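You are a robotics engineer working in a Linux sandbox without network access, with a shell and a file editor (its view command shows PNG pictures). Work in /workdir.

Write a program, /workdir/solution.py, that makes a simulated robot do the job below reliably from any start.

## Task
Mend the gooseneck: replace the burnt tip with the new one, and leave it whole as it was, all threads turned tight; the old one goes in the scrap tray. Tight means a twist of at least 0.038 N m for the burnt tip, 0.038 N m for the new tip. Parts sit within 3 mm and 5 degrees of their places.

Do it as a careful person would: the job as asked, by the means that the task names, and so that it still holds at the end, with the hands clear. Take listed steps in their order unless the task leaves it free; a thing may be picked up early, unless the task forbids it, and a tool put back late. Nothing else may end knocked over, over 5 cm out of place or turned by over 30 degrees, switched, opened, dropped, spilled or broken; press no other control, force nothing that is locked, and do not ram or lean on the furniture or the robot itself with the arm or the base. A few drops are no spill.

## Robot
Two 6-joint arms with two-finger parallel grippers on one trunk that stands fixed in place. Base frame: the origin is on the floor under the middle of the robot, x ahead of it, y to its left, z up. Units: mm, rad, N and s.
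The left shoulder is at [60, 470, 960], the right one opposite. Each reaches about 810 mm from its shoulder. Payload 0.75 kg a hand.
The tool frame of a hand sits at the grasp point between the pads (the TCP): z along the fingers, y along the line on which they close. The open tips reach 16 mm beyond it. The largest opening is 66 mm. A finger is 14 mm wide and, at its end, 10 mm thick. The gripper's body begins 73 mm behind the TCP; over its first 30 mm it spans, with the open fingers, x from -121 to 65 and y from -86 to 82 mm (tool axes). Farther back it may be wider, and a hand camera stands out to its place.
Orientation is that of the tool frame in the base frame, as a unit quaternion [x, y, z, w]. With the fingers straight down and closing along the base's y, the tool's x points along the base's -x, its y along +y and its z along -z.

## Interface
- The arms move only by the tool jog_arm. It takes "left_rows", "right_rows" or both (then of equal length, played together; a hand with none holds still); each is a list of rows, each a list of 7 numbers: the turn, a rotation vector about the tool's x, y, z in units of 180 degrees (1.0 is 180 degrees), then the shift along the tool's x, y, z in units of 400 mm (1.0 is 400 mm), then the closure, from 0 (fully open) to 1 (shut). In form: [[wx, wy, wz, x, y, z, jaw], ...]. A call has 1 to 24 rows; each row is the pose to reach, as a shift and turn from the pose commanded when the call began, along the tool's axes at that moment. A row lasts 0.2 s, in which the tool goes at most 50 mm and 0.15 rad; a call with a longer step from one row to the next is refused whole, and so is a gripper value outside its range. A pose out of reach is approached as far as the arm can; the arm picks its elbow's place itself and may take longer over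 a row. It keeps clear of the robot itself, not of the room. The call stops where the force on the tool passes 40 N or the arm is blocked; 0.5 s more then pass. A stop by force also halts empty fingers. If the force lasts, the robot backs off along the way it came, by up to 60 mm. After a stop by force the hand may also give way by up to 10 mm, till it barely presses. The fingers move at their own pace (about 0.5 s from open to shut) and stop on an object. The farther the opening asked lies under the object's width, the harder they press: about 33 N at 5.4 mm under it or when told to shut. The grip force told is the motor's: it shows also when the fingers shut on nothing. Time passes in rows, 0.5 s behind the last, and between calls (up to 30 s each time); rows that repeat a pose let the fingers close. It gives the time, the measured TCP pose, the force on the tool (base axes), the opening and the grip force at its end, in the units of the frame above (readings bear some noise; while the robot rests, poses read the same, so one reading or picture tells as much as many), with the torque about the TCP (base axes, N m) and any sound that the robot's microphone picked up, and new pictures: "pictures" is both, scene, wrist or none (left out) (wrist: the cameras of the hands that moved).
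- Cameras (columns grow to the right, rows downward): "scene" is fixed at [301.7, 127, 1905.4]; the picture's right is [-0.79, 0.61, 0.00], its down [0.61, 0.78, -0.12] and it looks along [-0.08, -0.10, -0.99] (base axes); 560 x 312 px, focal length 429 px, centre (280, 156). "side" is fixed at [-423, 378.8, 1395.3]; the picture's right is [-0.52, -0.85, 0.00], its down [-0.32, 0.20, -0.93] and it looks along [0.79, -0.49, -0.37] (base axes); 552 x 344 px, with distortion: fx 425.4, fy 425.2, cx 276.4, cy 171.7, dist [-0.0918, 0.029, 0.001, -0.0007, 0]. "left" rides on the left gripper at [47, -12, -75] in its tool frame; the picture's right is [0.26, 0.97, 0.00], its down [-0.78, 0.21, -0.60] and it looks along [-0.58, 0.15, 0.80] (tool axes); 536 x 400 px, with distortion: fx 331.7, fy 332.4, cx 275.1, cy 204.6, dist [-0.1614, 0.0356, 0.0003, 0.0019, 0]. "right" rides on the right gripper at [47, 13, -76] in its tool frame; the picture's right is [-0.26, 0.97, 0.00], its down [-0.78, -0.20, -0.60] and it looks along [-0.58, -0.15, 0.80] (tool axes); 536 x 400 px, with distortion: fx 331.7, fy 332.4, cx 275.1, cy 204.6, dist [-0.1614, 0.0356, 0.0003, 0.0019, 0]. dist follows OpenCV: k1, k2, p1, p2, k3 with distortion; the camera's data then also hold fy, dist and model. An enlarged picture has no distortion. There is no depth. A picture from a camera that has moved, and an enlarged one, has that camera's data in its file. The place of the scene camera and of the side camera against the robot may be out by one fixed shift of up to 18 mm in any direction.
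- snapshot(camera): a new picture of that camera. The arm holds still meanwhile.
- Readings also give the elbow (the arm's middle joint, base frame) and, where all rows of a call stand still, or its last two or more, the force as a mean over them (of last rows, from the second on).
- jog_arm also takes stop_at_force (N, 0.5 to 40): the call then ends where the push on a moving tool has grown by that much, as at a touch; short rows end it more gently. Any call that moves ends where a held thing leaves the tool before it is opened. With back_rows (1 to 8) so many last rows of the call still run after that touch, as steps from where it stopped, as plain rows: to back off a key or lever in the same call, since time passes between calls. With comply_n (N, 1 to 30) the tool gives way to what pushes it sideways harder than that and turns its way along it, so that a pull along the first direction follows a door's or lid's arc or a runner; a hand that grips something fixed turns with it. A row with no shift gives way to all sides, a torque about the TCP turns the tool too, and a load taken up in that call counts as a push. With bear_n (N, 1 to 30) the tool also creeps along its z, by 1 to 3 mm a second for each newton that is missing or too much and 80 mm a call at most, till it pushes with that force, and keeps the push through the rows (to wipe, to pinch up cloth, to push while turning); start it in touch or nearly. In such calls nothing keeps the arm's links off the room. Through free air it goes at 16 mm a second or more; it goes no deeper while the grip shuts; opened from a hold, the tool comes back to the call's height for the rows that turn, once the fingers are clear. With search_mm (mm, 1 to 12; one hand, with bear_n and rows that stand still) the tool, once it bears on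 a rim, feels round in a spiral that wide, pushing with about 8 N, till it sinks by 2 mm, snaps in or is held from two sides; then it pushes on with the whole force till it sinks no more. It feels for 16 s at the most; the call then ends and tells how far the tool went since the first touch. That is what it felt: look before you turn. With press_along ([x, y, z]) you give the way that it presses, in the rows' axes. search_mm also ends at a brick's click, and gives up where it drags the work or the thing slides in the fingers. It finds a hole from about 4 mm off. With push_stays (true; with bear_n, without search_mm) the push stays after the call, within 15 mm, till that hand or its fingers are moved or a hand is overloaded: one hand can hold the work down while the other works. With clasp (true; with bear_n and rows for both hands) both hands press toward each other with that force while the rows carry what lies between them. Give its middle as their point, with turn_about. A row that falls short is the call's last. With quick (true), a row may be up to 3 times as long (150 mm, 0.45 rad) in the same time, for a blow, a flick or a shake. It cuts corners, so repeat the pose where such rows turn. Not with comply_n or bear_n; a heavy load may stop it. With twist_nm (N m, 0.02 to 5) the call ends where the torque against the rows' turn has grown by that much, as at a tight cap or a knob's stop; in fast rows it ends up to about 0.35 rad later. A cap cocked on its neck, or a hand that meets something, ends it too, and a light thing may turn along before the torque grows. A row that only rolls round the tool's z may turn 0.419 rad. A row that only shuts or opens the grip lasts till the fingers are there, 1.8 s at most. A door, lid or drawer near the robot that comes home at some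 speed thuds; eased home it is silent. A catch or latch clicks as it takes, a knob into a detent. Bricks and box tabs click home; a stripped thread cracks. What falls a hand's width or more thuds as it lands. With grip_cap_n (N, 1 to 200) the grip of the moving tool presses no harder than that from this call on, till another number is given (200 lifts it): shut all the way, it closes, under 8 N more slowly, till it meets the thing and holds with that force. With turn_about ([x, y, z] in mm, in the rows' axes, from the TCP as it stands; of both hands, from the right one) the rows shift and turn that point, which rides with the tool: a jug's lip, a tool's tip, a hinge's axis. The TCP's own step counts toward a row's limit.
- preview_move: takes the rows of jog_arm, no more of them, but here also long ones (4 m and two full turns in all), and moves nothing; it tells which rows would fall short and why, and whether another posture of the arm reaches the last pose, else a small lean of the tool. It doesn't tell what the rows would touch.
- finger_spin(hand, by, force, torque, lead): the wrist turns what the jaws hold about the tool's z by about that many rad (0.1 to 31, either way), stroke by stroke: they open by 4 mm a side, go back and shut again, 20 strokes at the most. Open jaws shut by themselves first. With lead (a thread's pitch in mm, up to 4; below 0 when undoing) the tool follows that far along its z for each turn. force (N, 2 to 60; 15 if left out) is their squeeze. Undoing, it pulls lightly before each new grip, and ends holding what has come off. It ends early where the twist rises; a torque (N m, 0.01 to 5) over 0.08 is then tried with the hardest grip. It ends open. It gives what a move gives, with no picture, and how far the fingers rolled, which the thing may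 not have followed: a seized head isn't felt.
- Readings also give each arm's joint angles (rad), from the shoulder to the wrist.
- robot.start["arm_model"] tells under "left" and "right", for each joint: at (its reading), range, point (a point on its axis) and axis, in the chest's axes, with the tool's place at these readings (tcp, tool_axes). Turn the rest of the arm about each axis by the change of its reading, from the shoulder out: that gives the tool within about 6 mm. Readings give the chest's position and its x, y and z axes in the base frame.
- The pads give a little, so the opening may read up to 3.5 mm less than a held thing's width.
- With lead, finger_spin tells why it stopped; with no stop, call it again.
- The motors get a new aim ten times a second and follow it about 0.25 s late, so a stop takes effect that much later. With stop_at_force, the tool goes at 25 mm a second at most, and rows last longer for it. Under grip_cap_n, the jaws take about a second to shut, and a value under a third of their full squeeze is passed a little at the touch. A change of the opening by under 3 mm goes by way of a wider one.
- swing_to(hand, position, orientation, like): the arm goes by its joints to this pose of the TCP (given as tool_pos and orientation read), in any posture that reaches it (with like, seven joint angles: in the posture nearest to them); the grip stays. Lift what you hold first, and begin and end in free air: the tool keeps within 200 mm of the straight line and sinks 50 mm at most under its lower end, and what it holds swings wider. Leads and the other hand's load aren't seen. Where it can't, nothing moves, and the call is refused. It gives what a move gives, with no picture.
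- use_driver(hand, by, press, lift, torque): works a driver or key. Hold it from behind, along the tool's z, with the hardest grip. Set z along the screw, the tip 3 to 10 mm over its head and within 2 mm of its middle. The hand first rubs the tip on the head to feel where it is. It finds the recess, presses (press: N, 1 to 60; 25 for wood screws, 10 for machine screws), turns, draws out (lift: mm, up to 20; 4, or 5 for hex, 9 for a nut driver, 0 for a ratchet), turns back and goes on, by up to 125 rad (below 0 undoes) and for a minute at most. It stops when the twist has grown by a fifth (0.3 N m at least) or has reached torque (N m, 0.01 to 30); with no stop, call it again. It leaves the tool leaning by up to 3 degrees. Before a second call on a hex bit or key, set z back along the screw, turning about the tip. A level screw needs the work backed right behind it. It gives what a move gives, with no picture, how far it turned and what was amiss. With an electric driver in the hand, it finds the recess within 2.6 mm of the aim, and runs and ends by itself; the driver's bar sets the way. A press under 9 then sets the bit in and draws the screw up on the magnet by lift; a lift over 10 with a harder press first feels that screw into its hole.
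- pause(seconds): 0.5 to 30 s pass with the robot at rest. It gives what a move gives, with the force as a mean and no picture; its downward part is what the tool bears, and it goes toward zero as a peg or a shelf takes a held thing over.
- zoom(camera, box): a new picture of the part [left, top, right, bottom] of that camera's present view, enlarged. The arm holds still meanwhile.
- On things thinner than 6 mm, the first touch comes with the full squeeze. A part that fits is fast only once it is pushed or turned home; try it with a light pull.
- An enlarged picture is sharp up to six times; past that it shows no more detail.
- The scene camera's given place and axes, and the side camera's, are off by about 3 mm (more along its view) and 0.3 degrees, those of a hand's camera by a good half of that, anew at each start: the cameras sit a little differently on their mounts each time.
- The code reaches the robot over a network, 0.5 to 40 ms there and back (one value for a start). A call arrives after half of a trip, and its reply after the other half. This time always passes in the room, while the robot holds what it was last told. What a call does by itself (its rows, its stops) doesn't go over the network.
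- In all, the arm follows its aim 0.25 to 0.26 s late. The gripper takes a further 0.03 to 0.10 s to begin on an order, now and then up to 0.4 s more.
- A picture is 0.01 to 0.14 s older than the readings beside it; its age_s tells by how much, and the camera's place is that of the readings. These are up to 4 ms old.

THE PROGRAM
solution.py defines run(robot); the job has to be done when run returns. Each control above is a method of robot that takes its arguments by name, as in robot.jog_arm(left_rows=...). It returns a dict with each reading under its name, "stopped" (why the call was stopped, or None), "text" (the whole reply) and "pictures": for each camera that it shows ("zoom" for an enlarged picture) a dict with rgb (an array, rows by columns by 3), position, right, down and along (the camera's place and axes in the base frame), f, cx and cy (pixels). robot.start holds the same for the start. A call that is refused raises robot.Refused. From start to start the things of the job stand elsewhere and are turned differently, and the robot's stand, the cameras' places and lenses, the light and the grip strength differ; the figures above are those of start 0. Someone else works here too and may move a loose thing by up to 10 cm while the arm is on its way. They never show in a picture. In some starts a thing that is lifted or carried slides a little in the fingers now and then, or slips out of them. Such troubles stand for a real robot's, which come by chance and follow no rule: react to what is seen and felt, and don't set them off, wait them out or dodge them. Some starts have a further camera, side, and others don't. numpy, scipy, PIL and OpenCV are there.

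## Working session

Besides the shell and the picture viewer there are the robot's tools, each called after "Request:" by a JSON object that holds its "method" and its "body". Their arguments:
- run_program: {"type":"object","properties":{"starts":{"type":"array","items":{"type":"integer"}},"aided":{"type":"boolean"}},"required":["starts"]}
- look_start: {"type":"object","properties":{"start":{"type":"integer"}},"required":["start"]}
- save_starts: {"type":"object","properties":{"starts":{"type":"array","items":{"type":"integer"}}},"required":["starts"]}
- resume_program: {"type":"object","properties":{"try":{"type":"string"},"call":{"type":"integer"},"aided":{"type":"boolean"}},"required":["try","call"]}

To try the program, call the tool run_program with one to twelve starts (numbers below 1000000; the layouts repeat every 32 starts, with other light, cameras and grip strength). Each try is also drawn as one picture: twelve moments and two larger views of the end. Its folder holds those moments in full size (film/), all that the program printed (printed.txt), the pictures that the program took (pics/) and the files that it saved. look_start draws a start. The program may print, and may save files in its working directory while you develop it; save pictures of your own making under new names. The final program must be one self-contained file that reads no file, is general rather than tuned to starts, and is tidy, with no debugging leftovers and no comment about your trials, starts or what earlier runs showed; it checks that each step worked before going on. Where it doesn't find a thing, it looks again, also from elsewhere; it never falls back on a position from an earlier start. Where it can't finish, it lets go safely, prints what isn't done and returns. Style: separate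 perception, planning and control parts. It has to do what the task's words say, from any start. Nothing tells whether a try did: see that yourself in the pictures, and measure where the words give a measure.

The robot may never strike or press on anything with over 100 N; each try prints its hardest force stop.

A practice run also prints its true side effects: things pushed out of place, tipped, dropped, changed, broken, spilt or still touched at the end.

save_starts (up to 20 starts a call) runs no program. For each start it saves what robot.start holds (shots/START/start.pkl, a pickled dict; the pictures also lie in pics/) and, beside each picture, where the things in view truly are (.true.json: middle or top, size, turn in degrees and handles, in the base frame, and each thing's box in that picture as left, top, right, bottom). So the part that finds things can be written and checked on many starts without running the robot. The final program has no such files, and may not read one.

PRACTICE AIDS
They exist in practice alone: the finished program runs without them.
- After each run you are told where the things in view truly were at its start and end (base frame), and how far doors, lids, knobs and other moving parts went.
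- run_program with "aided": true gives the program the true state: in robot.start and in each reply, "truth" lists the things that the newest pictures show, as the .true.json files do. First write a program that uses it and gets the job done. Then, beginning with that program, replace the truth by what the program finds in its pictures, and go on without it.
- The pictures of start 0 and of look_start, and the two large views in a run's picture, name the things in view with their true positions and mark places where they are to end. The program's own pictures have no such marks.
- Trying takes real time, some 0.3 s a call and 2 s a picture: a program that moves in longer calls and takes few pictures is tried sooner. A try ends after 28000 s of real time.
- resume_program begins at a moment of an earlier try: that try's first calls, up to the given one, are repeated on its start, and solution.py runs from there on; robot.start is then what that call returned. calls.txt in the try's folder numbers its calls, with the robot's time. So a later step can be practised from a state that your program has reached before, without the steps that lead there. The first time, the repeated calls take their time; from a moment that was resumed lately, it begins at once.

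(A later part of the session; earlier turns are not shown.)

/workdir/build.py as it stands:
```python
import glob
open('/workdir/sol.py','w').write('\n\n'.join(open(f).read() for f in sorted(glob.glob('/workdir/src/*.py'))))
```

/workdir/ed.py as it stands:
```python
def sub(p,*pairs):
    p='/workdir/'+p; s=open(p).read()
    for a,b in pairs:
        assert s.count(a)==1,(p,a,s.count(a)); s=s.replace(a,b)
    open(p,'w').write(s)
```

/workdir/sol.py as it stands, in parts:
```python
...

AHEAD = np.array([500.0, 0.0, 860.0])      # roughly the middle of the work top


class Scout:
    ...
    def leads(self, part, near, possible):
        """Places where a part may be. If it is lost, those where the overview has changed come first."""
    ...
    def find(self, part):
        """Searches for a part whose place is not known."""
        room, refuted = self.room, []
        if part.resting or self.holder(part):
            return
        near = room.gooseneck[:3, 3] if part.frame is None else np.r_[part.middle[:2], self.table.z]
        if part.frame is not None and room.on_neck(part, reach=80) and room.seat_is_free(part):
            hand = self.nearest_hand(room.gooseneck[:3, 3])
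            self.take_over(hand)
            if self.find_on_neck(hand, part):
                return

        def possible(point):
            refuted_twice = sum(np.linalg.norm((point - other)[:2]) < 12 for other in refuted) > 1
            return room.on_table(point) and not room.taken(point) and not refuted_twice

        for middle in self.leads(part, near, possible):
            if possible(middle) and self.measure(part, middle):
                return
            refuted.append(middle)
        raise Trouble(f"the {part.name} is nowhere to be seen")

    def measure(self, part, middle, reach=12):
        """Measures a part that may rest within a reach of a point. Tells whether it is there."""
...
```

```bash
cd /workdir; python3 - <<'E'
from ed import sub
sub('src/n_scout.py',
("""        for middle in self.leads(part, near, possible):
            if possible(middle) and self.measure(part, middle):
""","""        for middle in islice(filter(possible, self.leads(part, near, possible)), MOST_LEADS):
            if self.measure(part, middle):
"""),
("""# roughly the middle of the work top
""","""# roughly the middle of the work top
MOST_LEADS = 16                            # places that are inspected before a part is given up
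"""))
E
python3 build.py; cp sol.py solution.py; cp sol.py old/sol052.py; awk 'length>120' solution.py | wc -l; wc solution.py; python3 -m pyflakes solution.py 2>&1 | head; python3 -c "import solution"; cat src/p_job.py
```

```text
0
  2269  12595 110239 solution.py
python3.13: No module named pyflakes
# ======================================================================================================
# Control: handling loose parts
# ======================================================================================================

class Handler:
    """Picks parts up and puts them down."""

    def __init__(self, scout):
        self.scout, self.room = scout, scout.room

    def pick(self, hand, part, stop):
        """Shuts the fingers on a resting part."""
        hold = inverse(stop.tool) @ part.frame
        self.scout.take_over(hand)
        hand.grip(part.span(hold) + PLAY)
        self.scout.travel(hand, stop.joints)
        planned = part.frame
        if not self.scout.confirm(hand, part) or np.linalg.norm(part.middle - part.shape.middle(planned)) > 5:
            raise Mishap(f"the {part.name} has been moved")
        tool, way = part.frame @ inverse(hold), stop.hover[:3, 3] - stop.tool[:3, 3]
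        if stop.opening < part.span(hold) + PLAY:
            hand.grip(stop.opening)
        hand.settle(moved(tool, way), sideways=3.0, height=10.0)
        hand.slide(moved(tool, 7 * way / way[2]), pace=12.0)
        hand.look()
        hand.settle(tool)
        self.shut_on(hand, part)

    def shut_on(self, hand, part):
        hand.grip(0)
        part.resting, hold = False, inverse(hand.tool) @ part.frame
        if abs(hand.opening + 1.2 - part.span(hold)) > 2.6:
            raise Mishap(f"the fingers missed the {part.name}")
        hand.held, hand.hold = part, part.centred(hold)

    def fetch(self, errand):
        """Ends with the part in the worker's fingers, held so that it can be used."""
        worker = errand.worker
        for _ in range(8):
            if worker.held is errand.part and errand.use(worker, worker.hold):
                return
            self.empty_hands(errand)
            self.scout.find(errand.part)
            part, hand, stop = errand.next_grasp()
            if not hand.located:
                self.scout.take_over(hand)
                part, hand, stop = errand.next_grasp()
            self.pick(hand, part, stop)
            hand.slide(stop.hover, pace=8.0)
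        raise Trouble(f"the {errand.part.name} cannot be brought into a fitting grasp")

    def empty_hands(self, errand):
        for hand in self.scout.hands:
            if hand.held:
                self.put(hand, errand.with_part(hand.held).way_down(hand))

    def hover(self, hand, use):
        """Carries the held part over its next place, measures the hold there, and gives the frame it is to take."""
        for _ in range(3):
            stop = use(hand, hand.hold)
            if not stop:
                break
            frame, tray = stop.tool @ hand.hold, self.room.tray
            self.scout.travel(hand, stop.joints)
            self.scout.check_hold(hand)
            self.scout.check_tray(hand.last_view)
            change = inverse(stop.tool) @ frame @ inverse(hand.hold)
            same_hold = np.linalg.norm(change[:3, 3]) < 4 and np.linalg.norm(turn_of(change[:3, :3])) < 0.1
            if same_hold and self.room.tray is tray:
                return frame
        raise Mishap(f"the {hand.held.name} cannot be put down as it sits in the fingers")

    def put(self, hand, use):
        """Sets the held part down gently and draws the hand up."""
        part, frame = hand.held, self.hover(hand, use)
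        hand.slide(moved(frame, 7 * UP) @ inverse(hand.hold), pace=12.0)
        self.scout.check_hold(hand)
        tool = frame @ inverse(hand.hold)
        hand.settle(moved(tool, 3 * UP), sideways=1.5, height=1.5)
        for depth in (0.5, 1.5, 2.5):
            hand.slide(moved(tool, -depth * UP), pace=2.0)
            if hand.tool[2, 3] < tool[2, 3] + 0.3:
                break
        hand.release()
        part.frame = self.room.bedded(part, part.frame)
        part.resting = np.sin(2 * lean_of(part.frame)) ** 2 < 0.08
        hand.slide(moved(hand.tool, part.lift * UP), pace=10.0)


# ======================================================================================================
# Control: the job
# ======================================================================================================

TIGHT = 0.07       # N m: well above both the wrist's friction and the twist that is asked for


class Job:
    def __init__(self, robot):
        self.robot = robot
        self.scout = Scout(robot)
        self.nozzle = Part("nozzle", NOZZLE, steel, NOZZLE_SEAT, grip_height=30.0)
        self.burnt_tip = Part("burnt tip", TIP, soot, TIP_SEAT, grip_height=21.0)
        self.new_tip = Part("new tip", TIP, copper, TIP_SEAT, grip_height=21.0)
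        self.hand = self.room = self.handler = None

    def survey(self):
        self.hand = self.scout.survey(self.nozzle, self.burnt_tip, self.new_tip)
        self.room, self.handler = self.scout.room, Handler(self.scout)

    def errand(self, hand, part, use, keep_turn=False):
        return Errand(self.room, hand, self.scout.other(hand), part, use, keep_turn)

    # ---- the nozzle

    def onto_neck(self, hand, hold):
        seat = [(0.0, self.room.on_axis(NOZZLE_SEAT))]
        planner = Planner(hand, self.room, self.nozzle, self.burnt_tip, self.new_tip)
        return hold[2, 2] < -0.8 and planner.place(self.nozzle, hold, seat, keep_turn=True)

    def take_nozzle_off(self):
        """Ends with the nozzle neither on the gooseneck nor in the tray, and the hands empty."""
        nozzle, errand = self.nozzle, self.errand(self.hand, self.nozzle, self.onto_neck)
        self.scout.find(nozzle)
        if nozzle.resting and self.room.on_neck(nozzle):
            self.pull_nozzle(errand)
        elif nozzle.resting and self.room.in_tray(nozzle):
            self.handler.fetch(errand)
        self.handler.empty_hands(errand)

    def pull_nozzle(self, errand):
        hand, nozzle = self.hand, self.nozzle
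        stop = Planner(hand, self.room, nozzle, self.burnt_tip).grasp(nozzle, partial(errand.stand, hand))
        if not stop:
            raise Trouble("the nozzle is out of reach")
        self.handler.pick(hand, nozzle, stop)
        hand.slide(moved(hand.tool, 28 * UP), pace=4.0)
        self.scout.check_hold(hand)
        if (hand.tool @ hand.hold)[2, 3] < self.room.on_axis(NOZZLE_SEAT + 8)[2, 3]:
            raise Mishap("the nozzle did not come off")
        hand.slide(self.room.on_axis(NOZZLE_SEAT + nozzle.lift) @ inverse(hand.hold), pace=8.0)

    def put_nozzle_on(self):
        hand, nozzle, seat = self.hand, self.nozzle, self.room.on_axis(NOZZLE_SEAT)
        self.scout.find(nozzle)
        if not (nozzle.resting and self.room.on_neck(nozzle) and lean_of(nozzle.frame) < 0.04):
            self.handler.fetch(self.errand(hand, nozzle, self.onto_neck, keep_turn=True))
            self.lower_nozzle(self.handler.hover(hand, self.onto_neck))
        if not hand.snapped:
            self.press_nozzle()
        if not self.scout.find_on_neck(hand, nozzle):
            nozzle.resting = False
            raise Mishap("the nozzle is not seen on the gooseneck")
        if nozzle.frame[2, 3] - seat[2, 3] > (1.8 if hand.snapped else 0.7):
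            hand.snapped = False
            raise Mishap("the nozzle is not home")

    def lower_nozzle(self, seat):
        """Threads the held nozzle over tip and diffuser, pushes it on and lets go."""
        hand = self.hand

        def at(height):
            return moved(seat, height * UP) @ inverse(hand.hold)

        hand.settle(at(70), sideways=1.0, height=3.0)
        hand.slide(at(42), pace=6.0)
        for _ in range(3):
            self.scout.check_hold(hand)
            hand.settle(at(39), sideways=0.5, height=2.0)
            hand.slide(at(20), pace=4.0)
            if hand.tool[2, 3] < at(27)[2, 3]:
                break
            hand.slide(at(42), pace=6.0)
        else:
            raise Mishap("the nozzle catches on the diffuser")
        self.scout.check_hold(hand)
        hand.settle(at(20), sideways=0.5, height=3.0, tries=3)
        self.push(at(0), 16.0)
        hand.release()
        hand.slide(moved(hand.tool, 60 * UP), pace=10.0)

    def push(self, tool, force):
        """Aims ever farther below a tool pose, until one step after a snap or until the push reaches the force."""
        hand = self.hand
        hand.snapped = False
        for depth in range(0, 36, 5):
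            last_step = hand.snapped
            hand.slide(moved(tool, -depth * UP), pace=4.0, rest=False)
            if last_step or hand.force[2] > force:
                break
        hand.follow([hand.q])

    def press_nozzle(self):
        """Presses on the nozzle's top with the shut fingers."""
        hand, top = self.hand, self.nozzle.frame[2, 3] - self.room.table.z + NOZZLE.length
        stop = Planner(hand, self.room).on_axis(top + FINGER_END, 8)
        self.scout.travel(hand, stop.joints)
        hand.grip(0)
        hand.look()
        hand.settle(moved(stop.tool, 6 * UP), sideways=1.0, height=2.0)
        self.push(stop.tool, 26.0)
        hand.slide(stop.hover, pace=10.0)

    # ---- the tips

    def screwing_stop(self, rolled):
        """The Stop from which the fingers take the seated tip, with the wrist at one end of its roll."""
        return Planner(self.hand, self.room).on_axis(TIP_SEAT + self.new_tip.grip_height + PAD + 2.8, 4.5, rolled)

    def take_fitted_tip(self, tip, rolled):
        """Comes down on a tip in the socket and shuts the fingers on it."""
        hand, stop = self.hand, self.screwing_stop(rolled)
        hand.grip(TIP.width + PLAY)
        self.scout.travel(hand, stop.joints)
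        hand.look()
        hand.settle(stop.hover, sideways=3.0, height=10.0)
        hand.slide(moved(stop.tool, 6 * UP), pace=10.0)
        hand.look()
        hand.settle(stop.tool)
        self.handler.shut_on(hand, tip)

    def regrip(self, tip, rolled):
        """Lets go of the fitted tip, rolls back and takes it again."""
        hand = self.hand
        hand.release(play=9.0)
        tip.frame = self.room.on_axis(np.clip(tip.frame[2, 3] - self.room.table.z, TIP_SEAT, TIP_SEAT + THREAD))
        hand.roll(rolled)
        hand.look()
        hand.settle(self.screwing_stop(rolled).tool, sideways=0.8, height=1.4)
        self.handler.shut_on(hand, tip)

    def is_free(self, force):
        """Pulls on the held tip with about this force. If it stays in the thread, the pull is taken off again."""
        hand, start = self.hand, self.hand.tool
        for pull in range(3, 12, 2):
            hand.slide(moved(start, pull * UP), pace=3.0, rest=False)
            rise = hand.tool[2, 3] - start[2, 3]
            if hand.force[2] < -force and rise < 0.6 * pull:
                break
            if rise > max(4.0, 0.6 * pull):
                return True
        hand.follow([hand.q])
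        return False

    def unscrew_burnt_tip(self):
        hand, tip = self.hand, self.burnt_tip
        if hand.held:
            return
        self.scout.find(tip)
        if not self.room.on_neck(tip):
            return
        self.take_fitted_tip(tip, ROLL)
        for stroke in range(9):
            hand.roll(-ROLL)
            if self.is_free(5 + stroke):
                hand.slide(self.screwing_stop(-ROLL).hover, pace=8.0)
                self.scout.check_hold(hand)
                return
            self.regrip(tip, ROLL)
        raise Mishap("the burnt tip does not come loose")

    def scrap_burnt_tip(self):
        hand, tip, room = self.hand, self.burnt_tip, self.room

        def use(hand, hold):
            return Planner(hand, room, tip).place(tip, hold, room.tray_places())

        if not self.scout.holder(tip):
            self.scout.find(tip)
            if room.on_neck(tip):
                self.unscrew_burnt_tip()
            elif room.in_tray(tip):
                return
        if not use(hand, pose(about(1, np.pi), 24 * UP)):
            hand = self.scout.other(hand)
        self.handler.fetch(self.errand(hand, tip, use))
        frame = self.handler.hover(hand, use)
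        if not self.scout.check_tray(hand.last_view):
            self.scout.find_tray()
            frame = self.handler.hover(hand, use)
        hand.slide(frame @ inverse(hand.hold), pace=10.0)
        hand.release()
        hand.slide(moved(hand.tool, tip.lift * UP), pace=12.0)
        tip.resting = False
        if not (self.scout.measure(tip, room.tray[:3, 3] + 9 * UP, reach=35) and room.in_tray(tip)):
            raise Mishap("the burnt tip is not seen in the tray")

    def screw_new_tip_in(self):
        hand, tip = self.hand, self.new_tip

        def use(hand, hold):
            straight = hold[2, 2] < -np.cos(0.07) and abs(tip.shape.middle(hold)[0]) < 2.0 and 21 < hold[2, 3] < 36
            return straight and self.screwing_stop(-ROLL)

        self.scout.find(tip)
        if tip.resting and self.room.on_neck(tip):
            self.take_fitted_tip(tip, -ROLL)
        else:
            self.handler.fetch(self.errand(hand, tip, use))
            self.scout.travel(hand, self.screwing_stop(-ROLL).joints)
            self.scout.check_hold(hand)
            if not use(hand, hand.hold):
                raise Mishap("the new tip sits crooked in the fingers")
            self.start_thread()
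            self.regrip(tip, -ROLL)
        self.tighten()
        hand.release()
        hand.slide(self.screwing_stop(hand.reading[5]).hover, pace=10.0)
        if not self.scout.find_on_neck(hand, tip):
            tip.resting = False
            raise Mishap("the new tip is not seen in the gooseneck")
        if tip.frame[2, 3] > self.room.on_axis(TIP_SEAT + 1.2)[2, 3]:
            raise Mishap("the new tip is not home")

    def start_thread(self):
        """Sets the held tip into the socket and turns it until it no longer comes out."""
        hand, rotation = self.hand, self.screwing_stop(-ROLL).tool[:3, :3]

        def at(height):
            return pose(rotation, self.room.on_axis(SOCKET_TOP + height)[:3, 3] - rotation @ hand.hold[:3, 3])

        for _ in range(4):
            hand.slide(at(6), pace=8.0)
            self.scout.check_hold(hand)
            hand.settle(at(2.5), sideways=0.5, height=1.5)
            hand.slide(at(-7), pace=2.5, rest=False)
            hand.roll(ROLL)
            if not self.is_free(9):
                return
            hand.slide(moved(hand.tool, 4 * UP))
            hand.roll(-ROLL)
        raise Mishap("the new tip's thread does not take")

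    def tighten(self):
        """Turns the held tip, stroke by stroke, until the seat holds the wrist back over several steps."""
        hand, twists = self.hand, np.zeros(4)
        for _ in range(8):
            for angle in np.linspace(-ROLL, ROLL, 9)[1:]:
                twists = np.r_[twists[1:], hand.roll(angle)]
                if twists.mean() > TIGHT and np.median(twists) > TIGHT:
                    return
            self.regrip(self.new_tip, -ROLL)
        raise Mishap("the new tip does not come tight")

    # ---- running the steps

    def recover(self):
        """After a mishap: notes a lost part, frees the hands and brings them into free air."""
        room = self.scout.room
        for hand in self.scout.hands:
            if hand.parked or not room:
                continue
            hand.wait(1.5)
            part = hand.held
            if part:
                part.frame = hand.tool @ hand.hold
                in_socket = room.on_neck(part) and part.frame[2, 3] < room.on_axis(part.seat + 7)[2, 3]
                if hand.lost_hold or in_socket:
                    hand.release()
                    part.resting = False
            elif hand.closure == 1:
                hand.grip(hand.opening + PLAY)
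            hand.slide(Planner(hand, room).way_up(), pace=10.0)
            if hand.adrift:
                hand.swing(hand.aim)

    def succeeds(self, name, step):
        """Runs a step, and again after each mishap. Tells whether it came to its end."""
        for count in range(7):
            try:
                if count:
                    self.recover()
                step()
                return True
            except (Mishap, self.robot.Refused) as mishap:
                print(f"Mishap in {name}: {mishap}.")
            except Exception as trouble:
                print(f"Giving up {name}: {trouble}.")
                break
        return False

    def clear_hands(self):
        """Puts down what is still held, and parks the arms."""
        self.recover()
        for hand in self.scout.hands:
            if hand.held:
                self.handler.empty_hands(self.errand(hand, hand.held, anywhere))
        self.scout.park()

    def mend(self):
        """Runs the steps in order. Only the scrapping may be put off, and is then tried again at the end."""
        scrapping = "scrapping the burnt tip"
        undone = {"finding the parts": self.survey,
                  "taking the nozzle off": self.take_nozzle_off,
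                  "unscrewing the burnt tip": self.unscrew_burnt_tip,
                  scrapping: self.scrap_burnt_tip,
                  "screwing the new tip in": self.screw_new_tip_in,
                  "putting the nozzle on": self.put_nozzle_on}
        for name in [*undone, scrapping]:
            if name not in undone or self.succeeds(name, undone[name]):
                undone.pop(name, None)
            elif name != scrapping or not self.succeeds("clearing the hands", self.clear_hands):
                break
        self.succeeds("clearing the hands", self.clear_hands)
        print(f"Not done: {', '.join(undone)}." if undone else "The gooseneck is mended.")


def run(robot):
    Job(robot).mend()
```

Request:
{"method": "run_program", "body": {"starts": [412,413,414,415,416,417,418,419,420,421,422,423]}}

```text
start 412: the program ran to its end; ended at 421 s after 279 calls; force stops 0; side effects: none; picture: runs/052_start412/film.png
truly, at the start (base frame, mm): new tip middle [455.0, -169.0, 868.0], turned 171.0 degrees; push-on nozzle middle [350.0, -100.0, 975.0], turned -90.0 degrees; burnt tip middle [350.0, -100.0, 986.0], turned -90.0 degrees; scrap top [416.0, 78.0, 854.0], turned -112.0 degrees; scrap tray middle [416.0, 78.0, 862.0], turned -112.0 degrees; wire brush middle [560.0, -50.0, 870.0], turned -85.0 degrees; steel test strip middle [575.0, 200.0, 853.0], turned -95.0 degrees
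truly, at the end (base frame, mm): new tip middle [350.0, -100.0, 986.0], turned -6.0 degrees; push-on nozzle middle [350.0, -100.0, 975.0], turned -90.0 degrees; burnt tip middle [417.0, 68.0, 859.0], turned -19.0 degrees; scrap top [416.0, 78.0, 854.0], turned -112.0 degrees; steel test strip middle [580.0, 360.0, 853.0], turned -87.0 degrees
truly, parts that move: torch trigger slides from 0 (shut) to 3 (open) mm: -0 at the start, -0 to -0 on the way, -0 at the end
The gooseneck is mended.

start 413: the program ran to its end; ended at 553 s after 353 calls; force stops 0; side effects: none; picture: runs/052_start413/film.png
truly, at the start (base frame, mm): new tip middle [449.0, -74.0, 868.0], turned -12.0 degrees; push-on nozzle middle [350.0, 0.0, 975.0], turned -90.0 degrees; scrap top [326.0, 189.0, 854.0], turned -109.0 degrees; scrap tray middle [326.0, 189.0, 862.0], turned -109.0 degrees; wire brush middle [560.0, 50.0, 870.0], turned -85.0 degrees
truly, at the end (base frame, mm): new tip middle [350.0, 0.0, 986.0], turned 6.0 degrees; push-on nozzle middle [350.0, 0.0, 975.0], turned -90.0 degrees; burnt tip middle [321.0, 176.0, 859.0], turned 39.0 degrees; scrap top [326.0, 189.0, 854.0], turned -109.0 degrees; scrap tray middle [326.0, 189.0, 862.0], turned -109.0 degrees; steel test strip middle [580.0, 460.0, 853.0], turned -87.0 degrees; steel test strip middle [575.0, 300.0, 853.0], turned -95.0 degrees
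truly, parts that move: torch trigger slides from 0 (shut) to 3 (open) mm: -0 at the start, -0 to -0 on the way, -0 at the end
The gooseneck is mended.

start 414: the program ran to its end; ended at 452 s after 303 calls; force stops 0; side effects: none; picture: runs/052_start414/film.png
truly, at the start (base frame, mm): new tip middle [411.0, -222.0, 868.0], turned 168.0 degrees; push-on nozzle middle [350.0, -200.0, 975.0], turned -90.0 degrees; scrap top [441.0, -107.0, 854.0], turned -91.0 degrees; scrap tray middle [441.0, -107.0, 862.0], turned -91.0 degrees; wire brush middle [560.0, -150.0, 870.0], turned -85.0 degrees
truly, at the end (base frame, mm): new tip middle [350.0, -200.0, 986.0], turned -111.0 degrees; push-on nozzle middle [350.0, -200.0, 975.0], turned -90.0 degrees; burnt tip middle [432.0, -114.0, 859.0], turned -46.0 degrees; scrap top [441.0, -107.0, 854.0], turned -91.0 degrees
truly, parts that move: torch trigger slides from 0 (shut) to 3 (open) mm: -0 at the start, -0 to -0 on the way, -0 at the end
The gooseneck is mended.

start 415: the program ran to its end; ended at 502 s after 323 calls; force stops 0; side effects: none; picture: runs/052_start415/film.png
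truly, at the start (base frame, mm): new tip middle [307.0, -41.0, 876.0], turned -33.0 degrees; push-on nozzle middle [350.0, -50.0, 975.0], turned -90.0 degrees; burnt tip middle [350.0, -50.0, 986.0], turned -90.0 degrees; scrap top [304.0, 174.0, 854.0], turned -63.0 degrees; scrap tray middle [304.0, 174.0, 862.0], turned -63.0 degrees; wire brush middle [560.0, 0.0, 870.0], turned -85.0 degrees; steel test strip middle [575.0, 250.0, 853.0], turned -95.0 degrees
truly, at the end (base frame, mm): new tip middle [350.0, -50.0, 986.0], turned 152.0 degrees; push-on nozzle middle [350.0, -50.0, 975.0], turned -90.0 degrees; burnt tip middle [302.0, 159.0, 859.0], turned -42.0 degrees; scrap top [304.0, 174.0, 854.0], turned -63.0 degrees; steel test strip middle [580.0, 410.0, 853.0], turned -87.0 degrees; scrap tray middle [304.0, 174.0, 862.0], turned -63.0 degrees
truly, parts that move: torch trigger slides from 0 (shut) to 3 (open) mm: -0 at the start, -0 to -0 on the way, -0 at the end
The gooseneck is mended.

start 416: the program ran to its end; ended at 503 s after 327 calls; force stops 0; side effects: none; picture: runs/052_start416/film.png
truly, at the start (base frame, mm): new tip middle [254.0, 51.0, 868.0], turned -151.0 degrees; push-on nozzle middle [350.0, 0.0, 975.0], turned -90.0 degrees; burnt tip middle [350.0, 0.0, 986.0], turned -90.0 degrees; scrap top [374.0, 188.0, 854.0], turned -68.0 degrees; scrap tray middle [374.0, 188.0, 862.0], turned -68.0 degrees; wire brush middle [560.0, 50.0, 870.0], turned -85.0 degrees; steel test strip middle [575.0, 300.0, 853.0], turned -95.0 degrees
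truly, at the end (base frame, mm): new tip middle [350.0, 0.0, 986.0], turned 0.0 degrees; push-on nozzle middle [350.0, 1.0, 975.0], turned -90.0 degrees; burnt tip middle [378.0, 209.0, 859.0], turned -142.0 degrees; scrap top [374.0, 188.0, 854.0], turned -68.0 degrees; steel test strip middle [580.0, 460.0, 853.0], turned -87.0 degrees; scrap tray middle [374.0, 188.0, 862.0], turned -68.0 degrees; steel test strip middle [575.0, 300.0, 853.0], turned -95.0 degrees
truly, parts that move: torch trigger slides from 0 (shut) to 3 (open) mm: -0 at the start, -0 to -0 on the way, -0 at the end
The gooseneck is mended.

start 417: the program ran to its end; ended at 395 s after 266 calls; force stops 0; side effects: none; picture: runs/052_start417/film.png
truly, at the start (base frame, mm): new tip middle [415.0, -130.0, 868.0], turned -104.0 degrees; push-on nozzle middle [350.0, -200.0, 975.0], turned -90.0 degrees; burnt tip middle [350.0, -200.0, 986.0], turned -90.0 degrees; scrap top [326.0, 44.0, 854.0], turned -73.0 degrees; scrap tray middle [326.0, 44.0, 862.0], turned -73.0 degrees; wire brush middle [560.0, -150.0, 870.0], turned -85.0 degrees
truly, at the end (base frame, mm): new tip middle [350.0, -200.0, 986.0], turned 59.0 degrees; push-on nozzle middle [350.0, -200.0, 975.0], turned -90.0 degrees; burnt tip middle [326.0, 34.0, 859.0], turned -29.0 degrees; scrap top [326.0, 44.0, 854.0], turned -73.0 degrees
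truly, parts that move: torch trigger slides from 0 (shut) to 3 (open) mm: -0 at the start, -0 to -0 on the way, -0 at the end
The gooseneck is mended.

start 418: the program ran to its end; ended at 433 s after 278 calls; force stops 0; side effects: none; picture: runs/052_start418/film.png
truly, at the start (base frame, mm): new tip middle [263.0, -142.0, 868.0], turned 78.0 degrees; push-on nozzle middle [350.0, -50.0, 975.0], turned -90.0 degrees; burnt tip middle [350.0, -50.0, 986.0], turned -90.0 degrees; scrap top [427.0, 115.0, 854.0], turned -100.0 degrees; scrap tray middle [427.0, 115.0, 862.0], turned -100.0 degrees; wire brush middle [560.0, 0.0, 870.0], turned -85.0 degrees
truly, at the end (base frame, mm): new tip middle [350.0, -50.0, 986.0], turned -140.0 degrees; push-on nozzle middle [350.0, -50.0, 975.0], turned -85.0 degrees; burnt tip middle [415.0, 115.0, 859.0], turned -48.0 degrees; scrap top [427.0, 114.0, 854.0], turned -100.0 degrees; steel test strip middle [580.0, 410.0, 853.0], turned -87.0 degrees
truly, parts that move: torch trigger slides from 0 (shut) to 3 (open) mm: -0 at the start, -0 to -0 on the way, -0 at the end
The gooseneck is mended.

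start 419: the program ran to its end; ended at 427 s after 280 calls; force stops 0; side effects: none; picture: runs/052_start419/film.png
truly, at the start (base frame, mm): new tip middle [297.0, -89.0, 868.0], turned -22.0 degrees; push-on nozzle middle [400.0, -100.0, 975.0], turned -90.0 degrees; scrap top [438.0, 112.0, 854.0], turned -114.0 degrees; scrap tray middle [438.0, 112.0, 862.0], turned -114.0 degrees
truly, at the end (base frame, mm): new tip middle [400.0, -100.0, 986.0], turned 135.0 degrees; push-on nozzle middle [400.0, -100.0, 975.0], turned -90.0 degrees; burnt tip middle [432.0, 108.0, 859.0], turned -70.0 degrees; scrap top [438.0, 113.0, 854.0], turned -114.0 degrees
truly, parts that move: torch trigger slides from 0 (shut) to 3 (open) mm: -0 at the start, -0 to -0 on the way, -0 at the end
The gooseneck is mended.

start 420: the program ran to its end; ended at 452 s after 298 calls; force stops 0; side effects: none; picture: runs/052_start420/film.png
truly, at the start (base frame, mm): new tip middle [463.0, 30.0, 868.0], turned 169.0 degrees; push-on nozzle middle [350.0, -100.0, 975.0], turned -90.0 degrees; burnt tip middle [350.0, -100.0, 986.0], turned -90.0 degrees; scrap top [393.0, 112.0, 854.0], turned -85.0 degrees; scrap tray middle [393.0, 112.0, 862.0], turned -85.0 degrees; wire brush middle [560.0, -50.0, 870.0], turned -85.0 degrees; steel test strip middle [575.0, 200.0, 853.0], turned -95.0 degrees
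truly, at the end (base frame, mm): new tip middle [350.0, -100.0, 986.0], turned -31.0 degrees; push-on nozzle middle [350.0, -100.0, 975.0], turned -90.0 degrees; burnt tip middle [386.0, 104.0, 859.0], turned -65.0 degrees; scrap top [393.0, 112.0, 854.0], turned -85.0 degrees; steel test strip middle [580.0, 360.0, 853.0], turned -87.0 degrees
truly, parts that move: torch trigger slides from 0 (shut) to 3 (open) mm: -0 at the start, -0 to -0 on the way, -0 at the end
The gooseneck is mended.

start 421: the program ran to its end; ended at 402 s after 267 calls; force stops 0; side effects: none; picture: runs/052_start421/film.png
truly, at the start (base frame, mm): new tip middle [439.0, -168.0, 868.0], turned -96.0 degrees; push-on nozzle middle [350.0, -100.0, 975.0], turned -90.0 degrees; scrap top [416.0, 105.0, 854.0], turned -99.0 degrees; scrap tray middle [416.0, 105.0, 862.0], turned -99.0 degrees; wire brush middle [560.0, -50.0, 870.0], turned -85.0 degrees; steel test strip middle [575.0, 200.0, 853.0], turned -95.0 degrees
truly, at the end (base frame, mm): new tip middle [350.0, -100.0, 986.0], turned 76.0 degrees; push-on nozzle middle [350.0, -100.0, 975.0], turned -90.0 degrees; burnt tip middle [419.0, 97.0, 859.0], turned 18.0 degrees; scrap top [416.0, 105.0, 854.0], turned -99.0 degrees; steel test strip middle [580.0, 360.0, 853.0], turned -87.0 degrees
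truly, parts that move: torch trigger slides from 0 (shut) to 3 (open) mm: -0 at the start, -0 to -0 on the way, -0 at the end
The gooseneck is mended.

start 422: the program ran to its end; ended at 454 s after 294 calls; force stops 0; side effects: none; picture: runs/052_start422/film.png
truly, at the start (base frame, mm): new tip middle [260.0, -92.0, 855.0], turned 92.0 degrees; push-on nozzle middle [350.0, -150.0, 975.0], turned -90.0 degrees; burnt tip middle [350.0, -150.0, 986.0], turned -90.0 degrees; scrap top [452.0, -187.0, 854.0], turned -140.0 degrees; scrap tray middle [452.0, -187.0, 862.0], turned -140.0 degrees; wire brush middle [560.0, -100.0, 870.0], turned -85.0 degrees; steel test strip middle [580.0, 310.0, 853.0], turned -87.0 degrees
truly, at the end (base frame, mm): new tip middle [350.0, -150.0, 986.0], turned -3.0 degrees; push-on nozzle middle [350.0, -151.0, 975.0], turned -90.0 degrees; burnt tip middle [438.0, -175.0, 859.0], turned 119.0 degrees; scrap top [452.0, -187.0, 854.0], turned -140.0 degrees; scrap tray middle [452.0, -187.0, 862.0], turned -140.0 degrees; steel test strip middle [580.0, 310.0, 853.0], turned -87.0 degrees
truly, parts that move: torch trigger slides from 0 (shut) to 3 (open) mm: -0 at the start, -0 to -0 on the way, -0 at the end
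The gooseneck is mended.

start 423: the program ran to its end; ended at 382 s after 263 calls; force stops 0; side effects: none; picture: runs/052_start423/film.png
truly, at the start (base frame, mm): new tip middle [453.0, -152.0, 868.0], turned 175.0 degrees; push-on nozzle middle [350.0, -200.0, 975.0], turned -90.0 degrees; burnt tip middle [350.0, -200.0, 986.0], turned -90.0 degrees; scrap top [419.0, -74.0, 854.0], turned -76.0 degrees; scrap tray middle [419.0, -74.0, 862.0], turned -76.0 degrees
truly, at the end (base frame, mm): new tip middle [350.0, -200.0, 986.0], turned -16.0 degrees; push-on nozzle middle [350.0, -200.0, 975.0], turned -90.0 degrees; burnt tip middle [416.0, -82.0, 859.0], turned -32.0 degrees; scrap top [419.0, -74.0, 854.0], turned -76.0 degrees
truly, parts that move: torch trigger slides from 0 (shut) to 3 (open) mm: -0 at the start, -0 to -0 on the way, -0 at the end
The gooseneck is mended.
```

View /workdir/runs/052_start422/film.png

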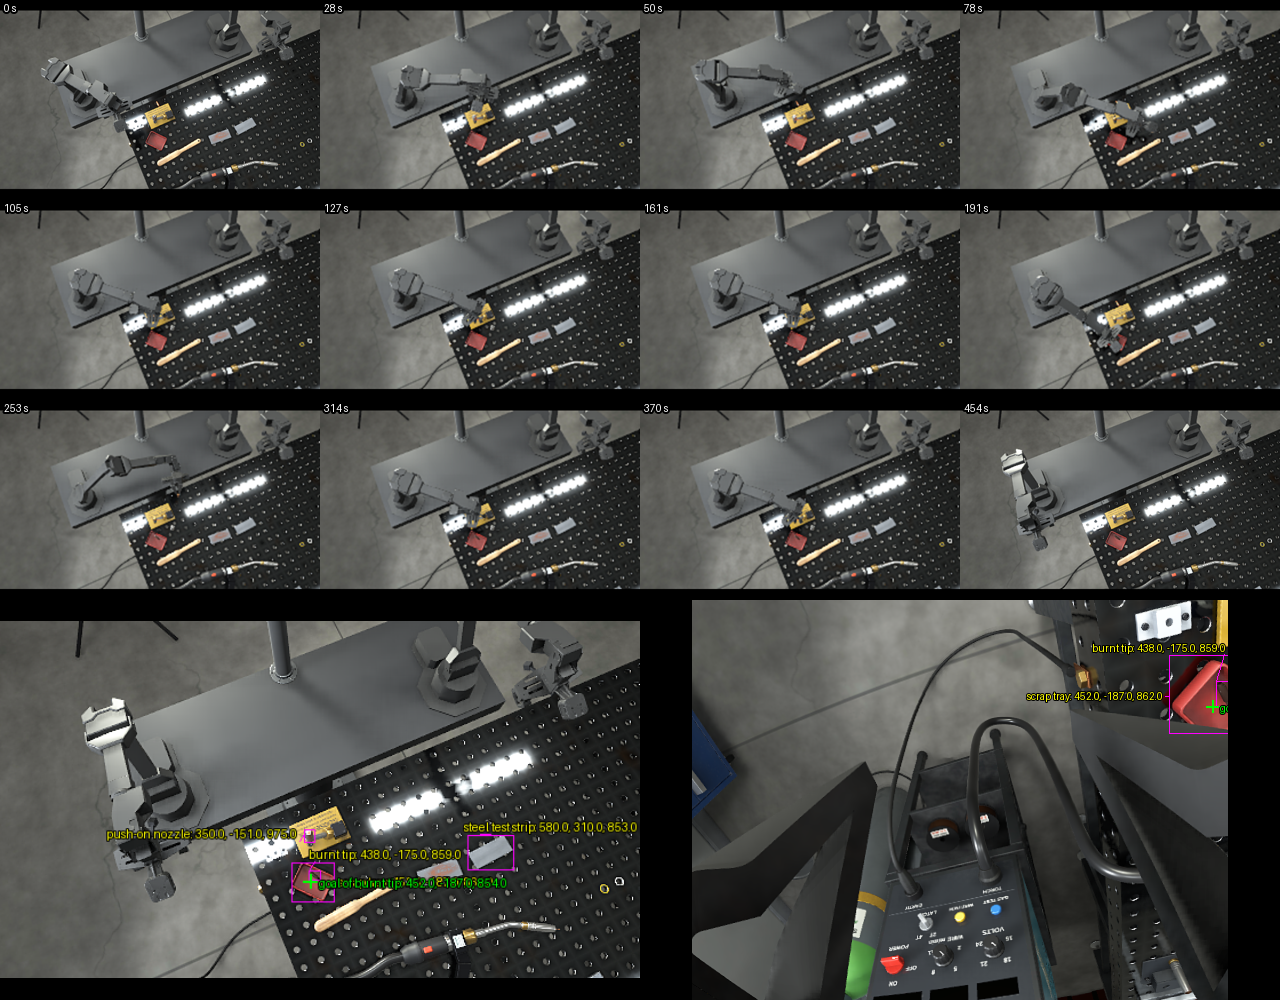

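```bash
cd /workdir; cat src/m_hand.py; cat t_tight.py | head -50
```

```text
# ======================================================================================================
# Control: one arm with its gripper and camera
# ======================================================================================================

PARKED = np.array([0.0, -0.33, 1.59, 0.0, 1.9, 0.0])
SAG = np.array([0.0, 0.017, 0.008, 0.0, 0.001, 0.0])               # how far a joint hangs beyond its aim
SLACK = np.array([0.0022, 0.014, 0.007, 0.002, 0.0015, 0.0035])    # how far friction lets it trail its aim


class Hand:
    """Moves one arm through its joint friction and keeps track of where its tool truly is."""

    def __init__(self, robot, side, table):
        self.robot, self.side, self.table = robot, side, table
        self.kin = Kinematics(robot.start, side)
        self.errors = np.zeros(9)      # true minus read: six joint angles, then the base's place
        self.doubt = np.diag(np.array([0.02, 0.02, 0.025, 0.015, 0.045, 0.015, 12, 12, 12]) ** 2)
        self.located = False           # the errors have been measured
        self.adrift = True             # the pose that the robot is commanded to is not known exactly
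        self.closure = 0.0
        self.held = self.hold = None   # the part in the fingers and its frame in the tool frame
        self.snapped = False           # something was heard to snap home
        self.last_view = None
        self.read(robot.start)
        self.looked_at, self.aim = self.reading, self.reading - SAG
        self.gains = white_balance(robot.start["pictures"][side])
        view = View(robot.start["pictures"][side])
        self.mount = find_mount(view, inverse(self.kin.forward(self.reading)) @ view.T, self.opening)

    def read(self, reply):
        self.reading = self.kin.angles(reply[self.side + "_joint angles"])
        self.read_place = np.array(reply[self.side + "_tool_pos"])
        self.opening = reply[self.side + "_gripper_width"]
        self.force = np.array(reply[self.side + "_wrist_force"])
        self.torque = np.array(reply[self.side + "_wrist_torque"])
        self.snapped |= any(sound in str(reply.get("heard")) for sound in ("snap", "click"))
        return reply

    @property
    def q(self):
        return self.reading + self.errors[:6]

    @property
    def tool(self):
        return self.pose_at(self.q)

    @property
    def parked(self):
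        return abs(self.reading - PARKED).max() < 0.1

    @property
    def lost_hold(self):
        """The fingers have shut farther than the body of the held part would let them."""
        return self.held is not None and self.opening < self.held.span(self.hold) - 5

    @property
    def shoulder(self):
        return self.kin.shoulder + self.errors[6:]

    def links(self, q):
        elbow, wrist, tool = self.kin.links(q)
        return elbow + self.errors[6:], wrist + self.errors[6:], moved(tool, self.errors[6:])

    def pose_at(self, q):
        return self.links(q)[2]

    def joints_for(self, T, roll_near=0.0):
        return self.kin.inverse(moved(T, -self.errors[6:]), roll_near)

    # ---- seeing

    def picture(self, picture, sides=(-1, 1)):
        view = View(picture, self.tool @ self.mount, self.gains)
        for side in sides:
            view.hide(apply(self.tool, finger_sections(self.opening, side).reshape(-1, 3)))
        return view

    def look(self):
        """Takes a picture and, where it shows enough of the table, corrects the tool's pose by it."""
        self.come_to_rest()
        view = self.picture(self.robot.snapshot(camera=self.side)["pictures"][self.side])
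        if self.held:
            view.hide(self.held.shape.surface(self.tool @ self.hold), margin=8)
        expected = view.T
        view.aligned = self.located and align_finely(view, self.table)
        if not view.aligned:
            view.T = expected
            view.aligned = align_roughly(view, self.table) and align_finely(view, self.table)
            if self.located and np.linalg.norm(view.eye - expected[:3, 3]) > 0.4 * HOLE_PITCH:
                view.aligned = False
        if view.aligned:
            self.learn(view.T @ inverse(self.mount))
        view.T = self.tool @ self.mount
        self.last_view = view
        return view

    def enlarge(self, point, radius, sides=(-1, 1)):
        """An enlarged picture round a point, taken from the pose of the last look."""
        view = self.last_view
        half = view.size / view.size[1] * np.clip(radius * view.scale(point), view.size[1] / 12, view.size[1] / 2)
        middle = np.clip(view.project(point), half, view.size - half)
        box = [int(value) for value in np.rint(np.r_[middle - half, middle + half])]
        return self.picture(self.robot.zoom(camera=self.side, box=box)["pictures"]["zoom"], sides)

    def learn(self, seen):
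        """Kalman update of the reading errors by a measured tool pose."""
        way = self.reading - self.looked_at
        travel = np.linalg.norm(way[:3]) + 0.3 * np.linalg.norm(way[3:5])
        self.doubt += np.diag(np.r_[np.full(6, 0.002 + 0.006 * travel), np.full(3, 0.2 + travel)] ** 2)
        prior = self.errors
        for _ in range(3):
            H = np.c_[self.kin.jacobian(self.q), np.eye(6, 3)]
            miss = np.r_[seen[:3, 3] - self.tool[:3, 3], turn_of(seen[:3, :3] @ self.tool[:3, :3].T)]
            gain = self.doubt @ H.T @ np.linalg.inv(H @ self.doubt @ H.T + np.diag([0.02] * 3 + [1e-4] * 3) ** 2)
            self.errors = prior + gain @ (miss + H @ (self.errors - prior))
        self.doubt = (np.eye(9) - gain @ H) @ self.doubt
        self.looked_at, self.located = self.reading, True

    # ---- moving

    def swing(self, aim):
        """Goes to motor aims by an absolute command, after which the commanded pose is known again."""
        T, like = self.kin.forward(aim), np.zeros(7)
        like[self.kin.JOINTS] = aim * self.kin.signs
        self.read(self.robot.swing_to(hand=self.side, position=T[:3, 3].tolist(), like=like.tolist(),
                                      orientation=Rotation.from_matrix(T[:3, :3]).as_quat().tolist()))
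        self.aim, self.adrift = aim, False

    def send(self, aims):
        """Plays motor aims as rows; steps too long for a row are split."""
        steps, last = [], self.aim
        for aim in aims:
            step = inverse(self.kin.forward(last)) @ self.kin.forward(aim)
            limit = 0.14 if (aim - last)[:5].any() else 0.4
            count = int(max(np.linalg.norm(step[:3, 3]) / 44, np.linalg.norm(turn_of(step[:3, :3])) / limit,
                            abs(aim - last).max() / 0.4)) + 1
            steps += list(np.linspace(last, aim, count + 1)[1:])
            last = aim
        for batch in np.array_split(steps, -(-len(steps) // 24)):
            start = inverse(self.kin.forward(self.aim))
            rows = [[*(turn_of(T[:3, :3]) / np.pi).tolist(), *(T[:3, 3] / 400).tolist(), self.closure]
                    for T in (start @ self.kin.forward(aim) for aim in batch)]
            reply = self.read(self.robot.jog_arm(**{self.side + "_rows": rows}))
            self.aim = batch[-1]
            if reply.get("stopped") or "out of reach" in reply["text"] or abs(self.reading - self.aim).max() > 0.2:
                self.aim, self.adrift = self.reading - SAG, True
                raise Mishap(f"the {self.side} arm was stopped: {reply.get('stopped') or 'it fell short'}")
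            if self.lost_hold:
                raise Mishap(f"the {self.held.name} slipped out of the fingers")

    def follow(self, path, rest=True, extra=np.zeros((2, 6))):
        """Leads the joints along a path, aiming ahead of each by its friction and an extra for either way.

        With rest, the aims then go back to where they no longer push.
        """
        anchor, heading, aims = self.q, np.zeros(6), []
        for q in path:
            moving = abs(q - anchor) > 0.0008
            heading, anchor = np.where(moving, np.sign(q - anchor), heading), np.where(moving, q, anchor)
            lead = heading * SLACK + (heading > 0) * extra[0] + (heading < 0) * extra[1]
            aims.append(q - self.errors[:6] - SAG + lead)
        self.send(aims + ([aims[-1], aims[-1], aims[-1] - lead] if rest else []))
        return heading

    def slide(self, goal, pace=20.0, **options):
        """Moves the tool in a straight line, pace mm a row."""
        start, q, path = self.tool, self.q, []
        spin, shift = turn_of(goal[:3, :3] @ start[:3, :3].T), goal[:3, 3] - start[:3, 3]
        count = int(max(np.linalg.norm(shift) / pace, np.linalg.norm(spin) / 0.1)) + 1
        for share in np.linspace(0, 1, count + 1)[1:]:
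            q = self.joints_for(pose(turn(spin * share) @ start[:3, :3], start[:3, 3] + shift * share), q[5])
            path.append(q)
        return self.follow(path, **options)

    def settle(self, goal, sideways=0.6, height=1.0, tries=12):
        """Corrects the tool's place until it is within the tolerances.

        Sticking joints move in jumps, so the tolerances widen from try to try: a fair result is kept.
        """
        extra = np.zeros((2, 6))
        for widening in 1 + 0.18 * np.arange(tries):
            miss = self.tool[:3, 3] - goal[:3, 3]
            if np.hypot(*miss[:2]) < widening * sideways and abs(miss[2]) < widening * height:
                break
            heading = self.slide(goal, pace=6.0, extra=extra)
            behind = np.clip(self.joints_for(goal, self.q[5]) - self.q, -0.008, 0.008)
            extra = np.clip(extra + 0.7 * behind * np.array([heading > 0, heading < 0]), -0.01, 0.01)

    def roll(self, angle):
        """Turns only the last joint, and gives the twist that then holds it back."""
        self.send([np.r_[self.aim[:5], angle]])
        return abs(self.torque @ self.tool[:3, 2])

    def grip(self, opening):
        self.closure = float(np.clip(1 - opening / FULL_OPENING, 0, 1))
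        self.send([self.aim])

    def release(self, play=PLAY):
        """Opens the fingers; the held part rests where it was held."""
        part, self.held = self.held, None
        part.frame, part.resting = self.tool @ self.hold, True
        self.grip(part.span(self.hold) + play)

    def wait(self, seconds):
        self.read(self.robot.pause(seconds=seconds))

    def come_to_rest(self):
        """Waits while the arm still creeps."""
        for _ in range(8):
            before = self.read_place
            self.wait(0.5)
            if np.linalg.norm(self.read_place - before) < 0.25:
                return
import glob,re,sys,numpy as np
for f in sorted(glob.glob('runs/%s/trace.txt'%sys.argv[1])):
    s=open(f).read()
    if '== screw_new' not in s or '== put_nozzle' not in s: continue
    s=s.split('== screw_new')[1].split('== put_nozzle')[0]; L=[]; strokes=0
    seg=s[s.rfind('free False'):]
    for l in seg.split('\n'):
        if ' roll ' in l:
            v=[tuple(map(float,x.split('/'))) for x in l.split(' roll ')[1].split(' at ')[0].split()]
            if len(v)==1 and v[0][0]<3 and v[0][1]<0.07: continue
            L+=v
    a=np.array(L); m=re.findall(r'neck new tip True \S+ \[([^\]]*)\]',s)
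    print(f[5:17],'steps',len(a),'free lag %.0f+-%.1f tq %.3f+-%.3f'%(a[:-4,0].mean(),a[:-4,0].std(),a[:-4,1].mean(),a[:-4,1].std()),'end',' '.join('%d/%.2f'%tuple(x) for x in a[-5:]),'z',m and m[-1].split()[-1])
```

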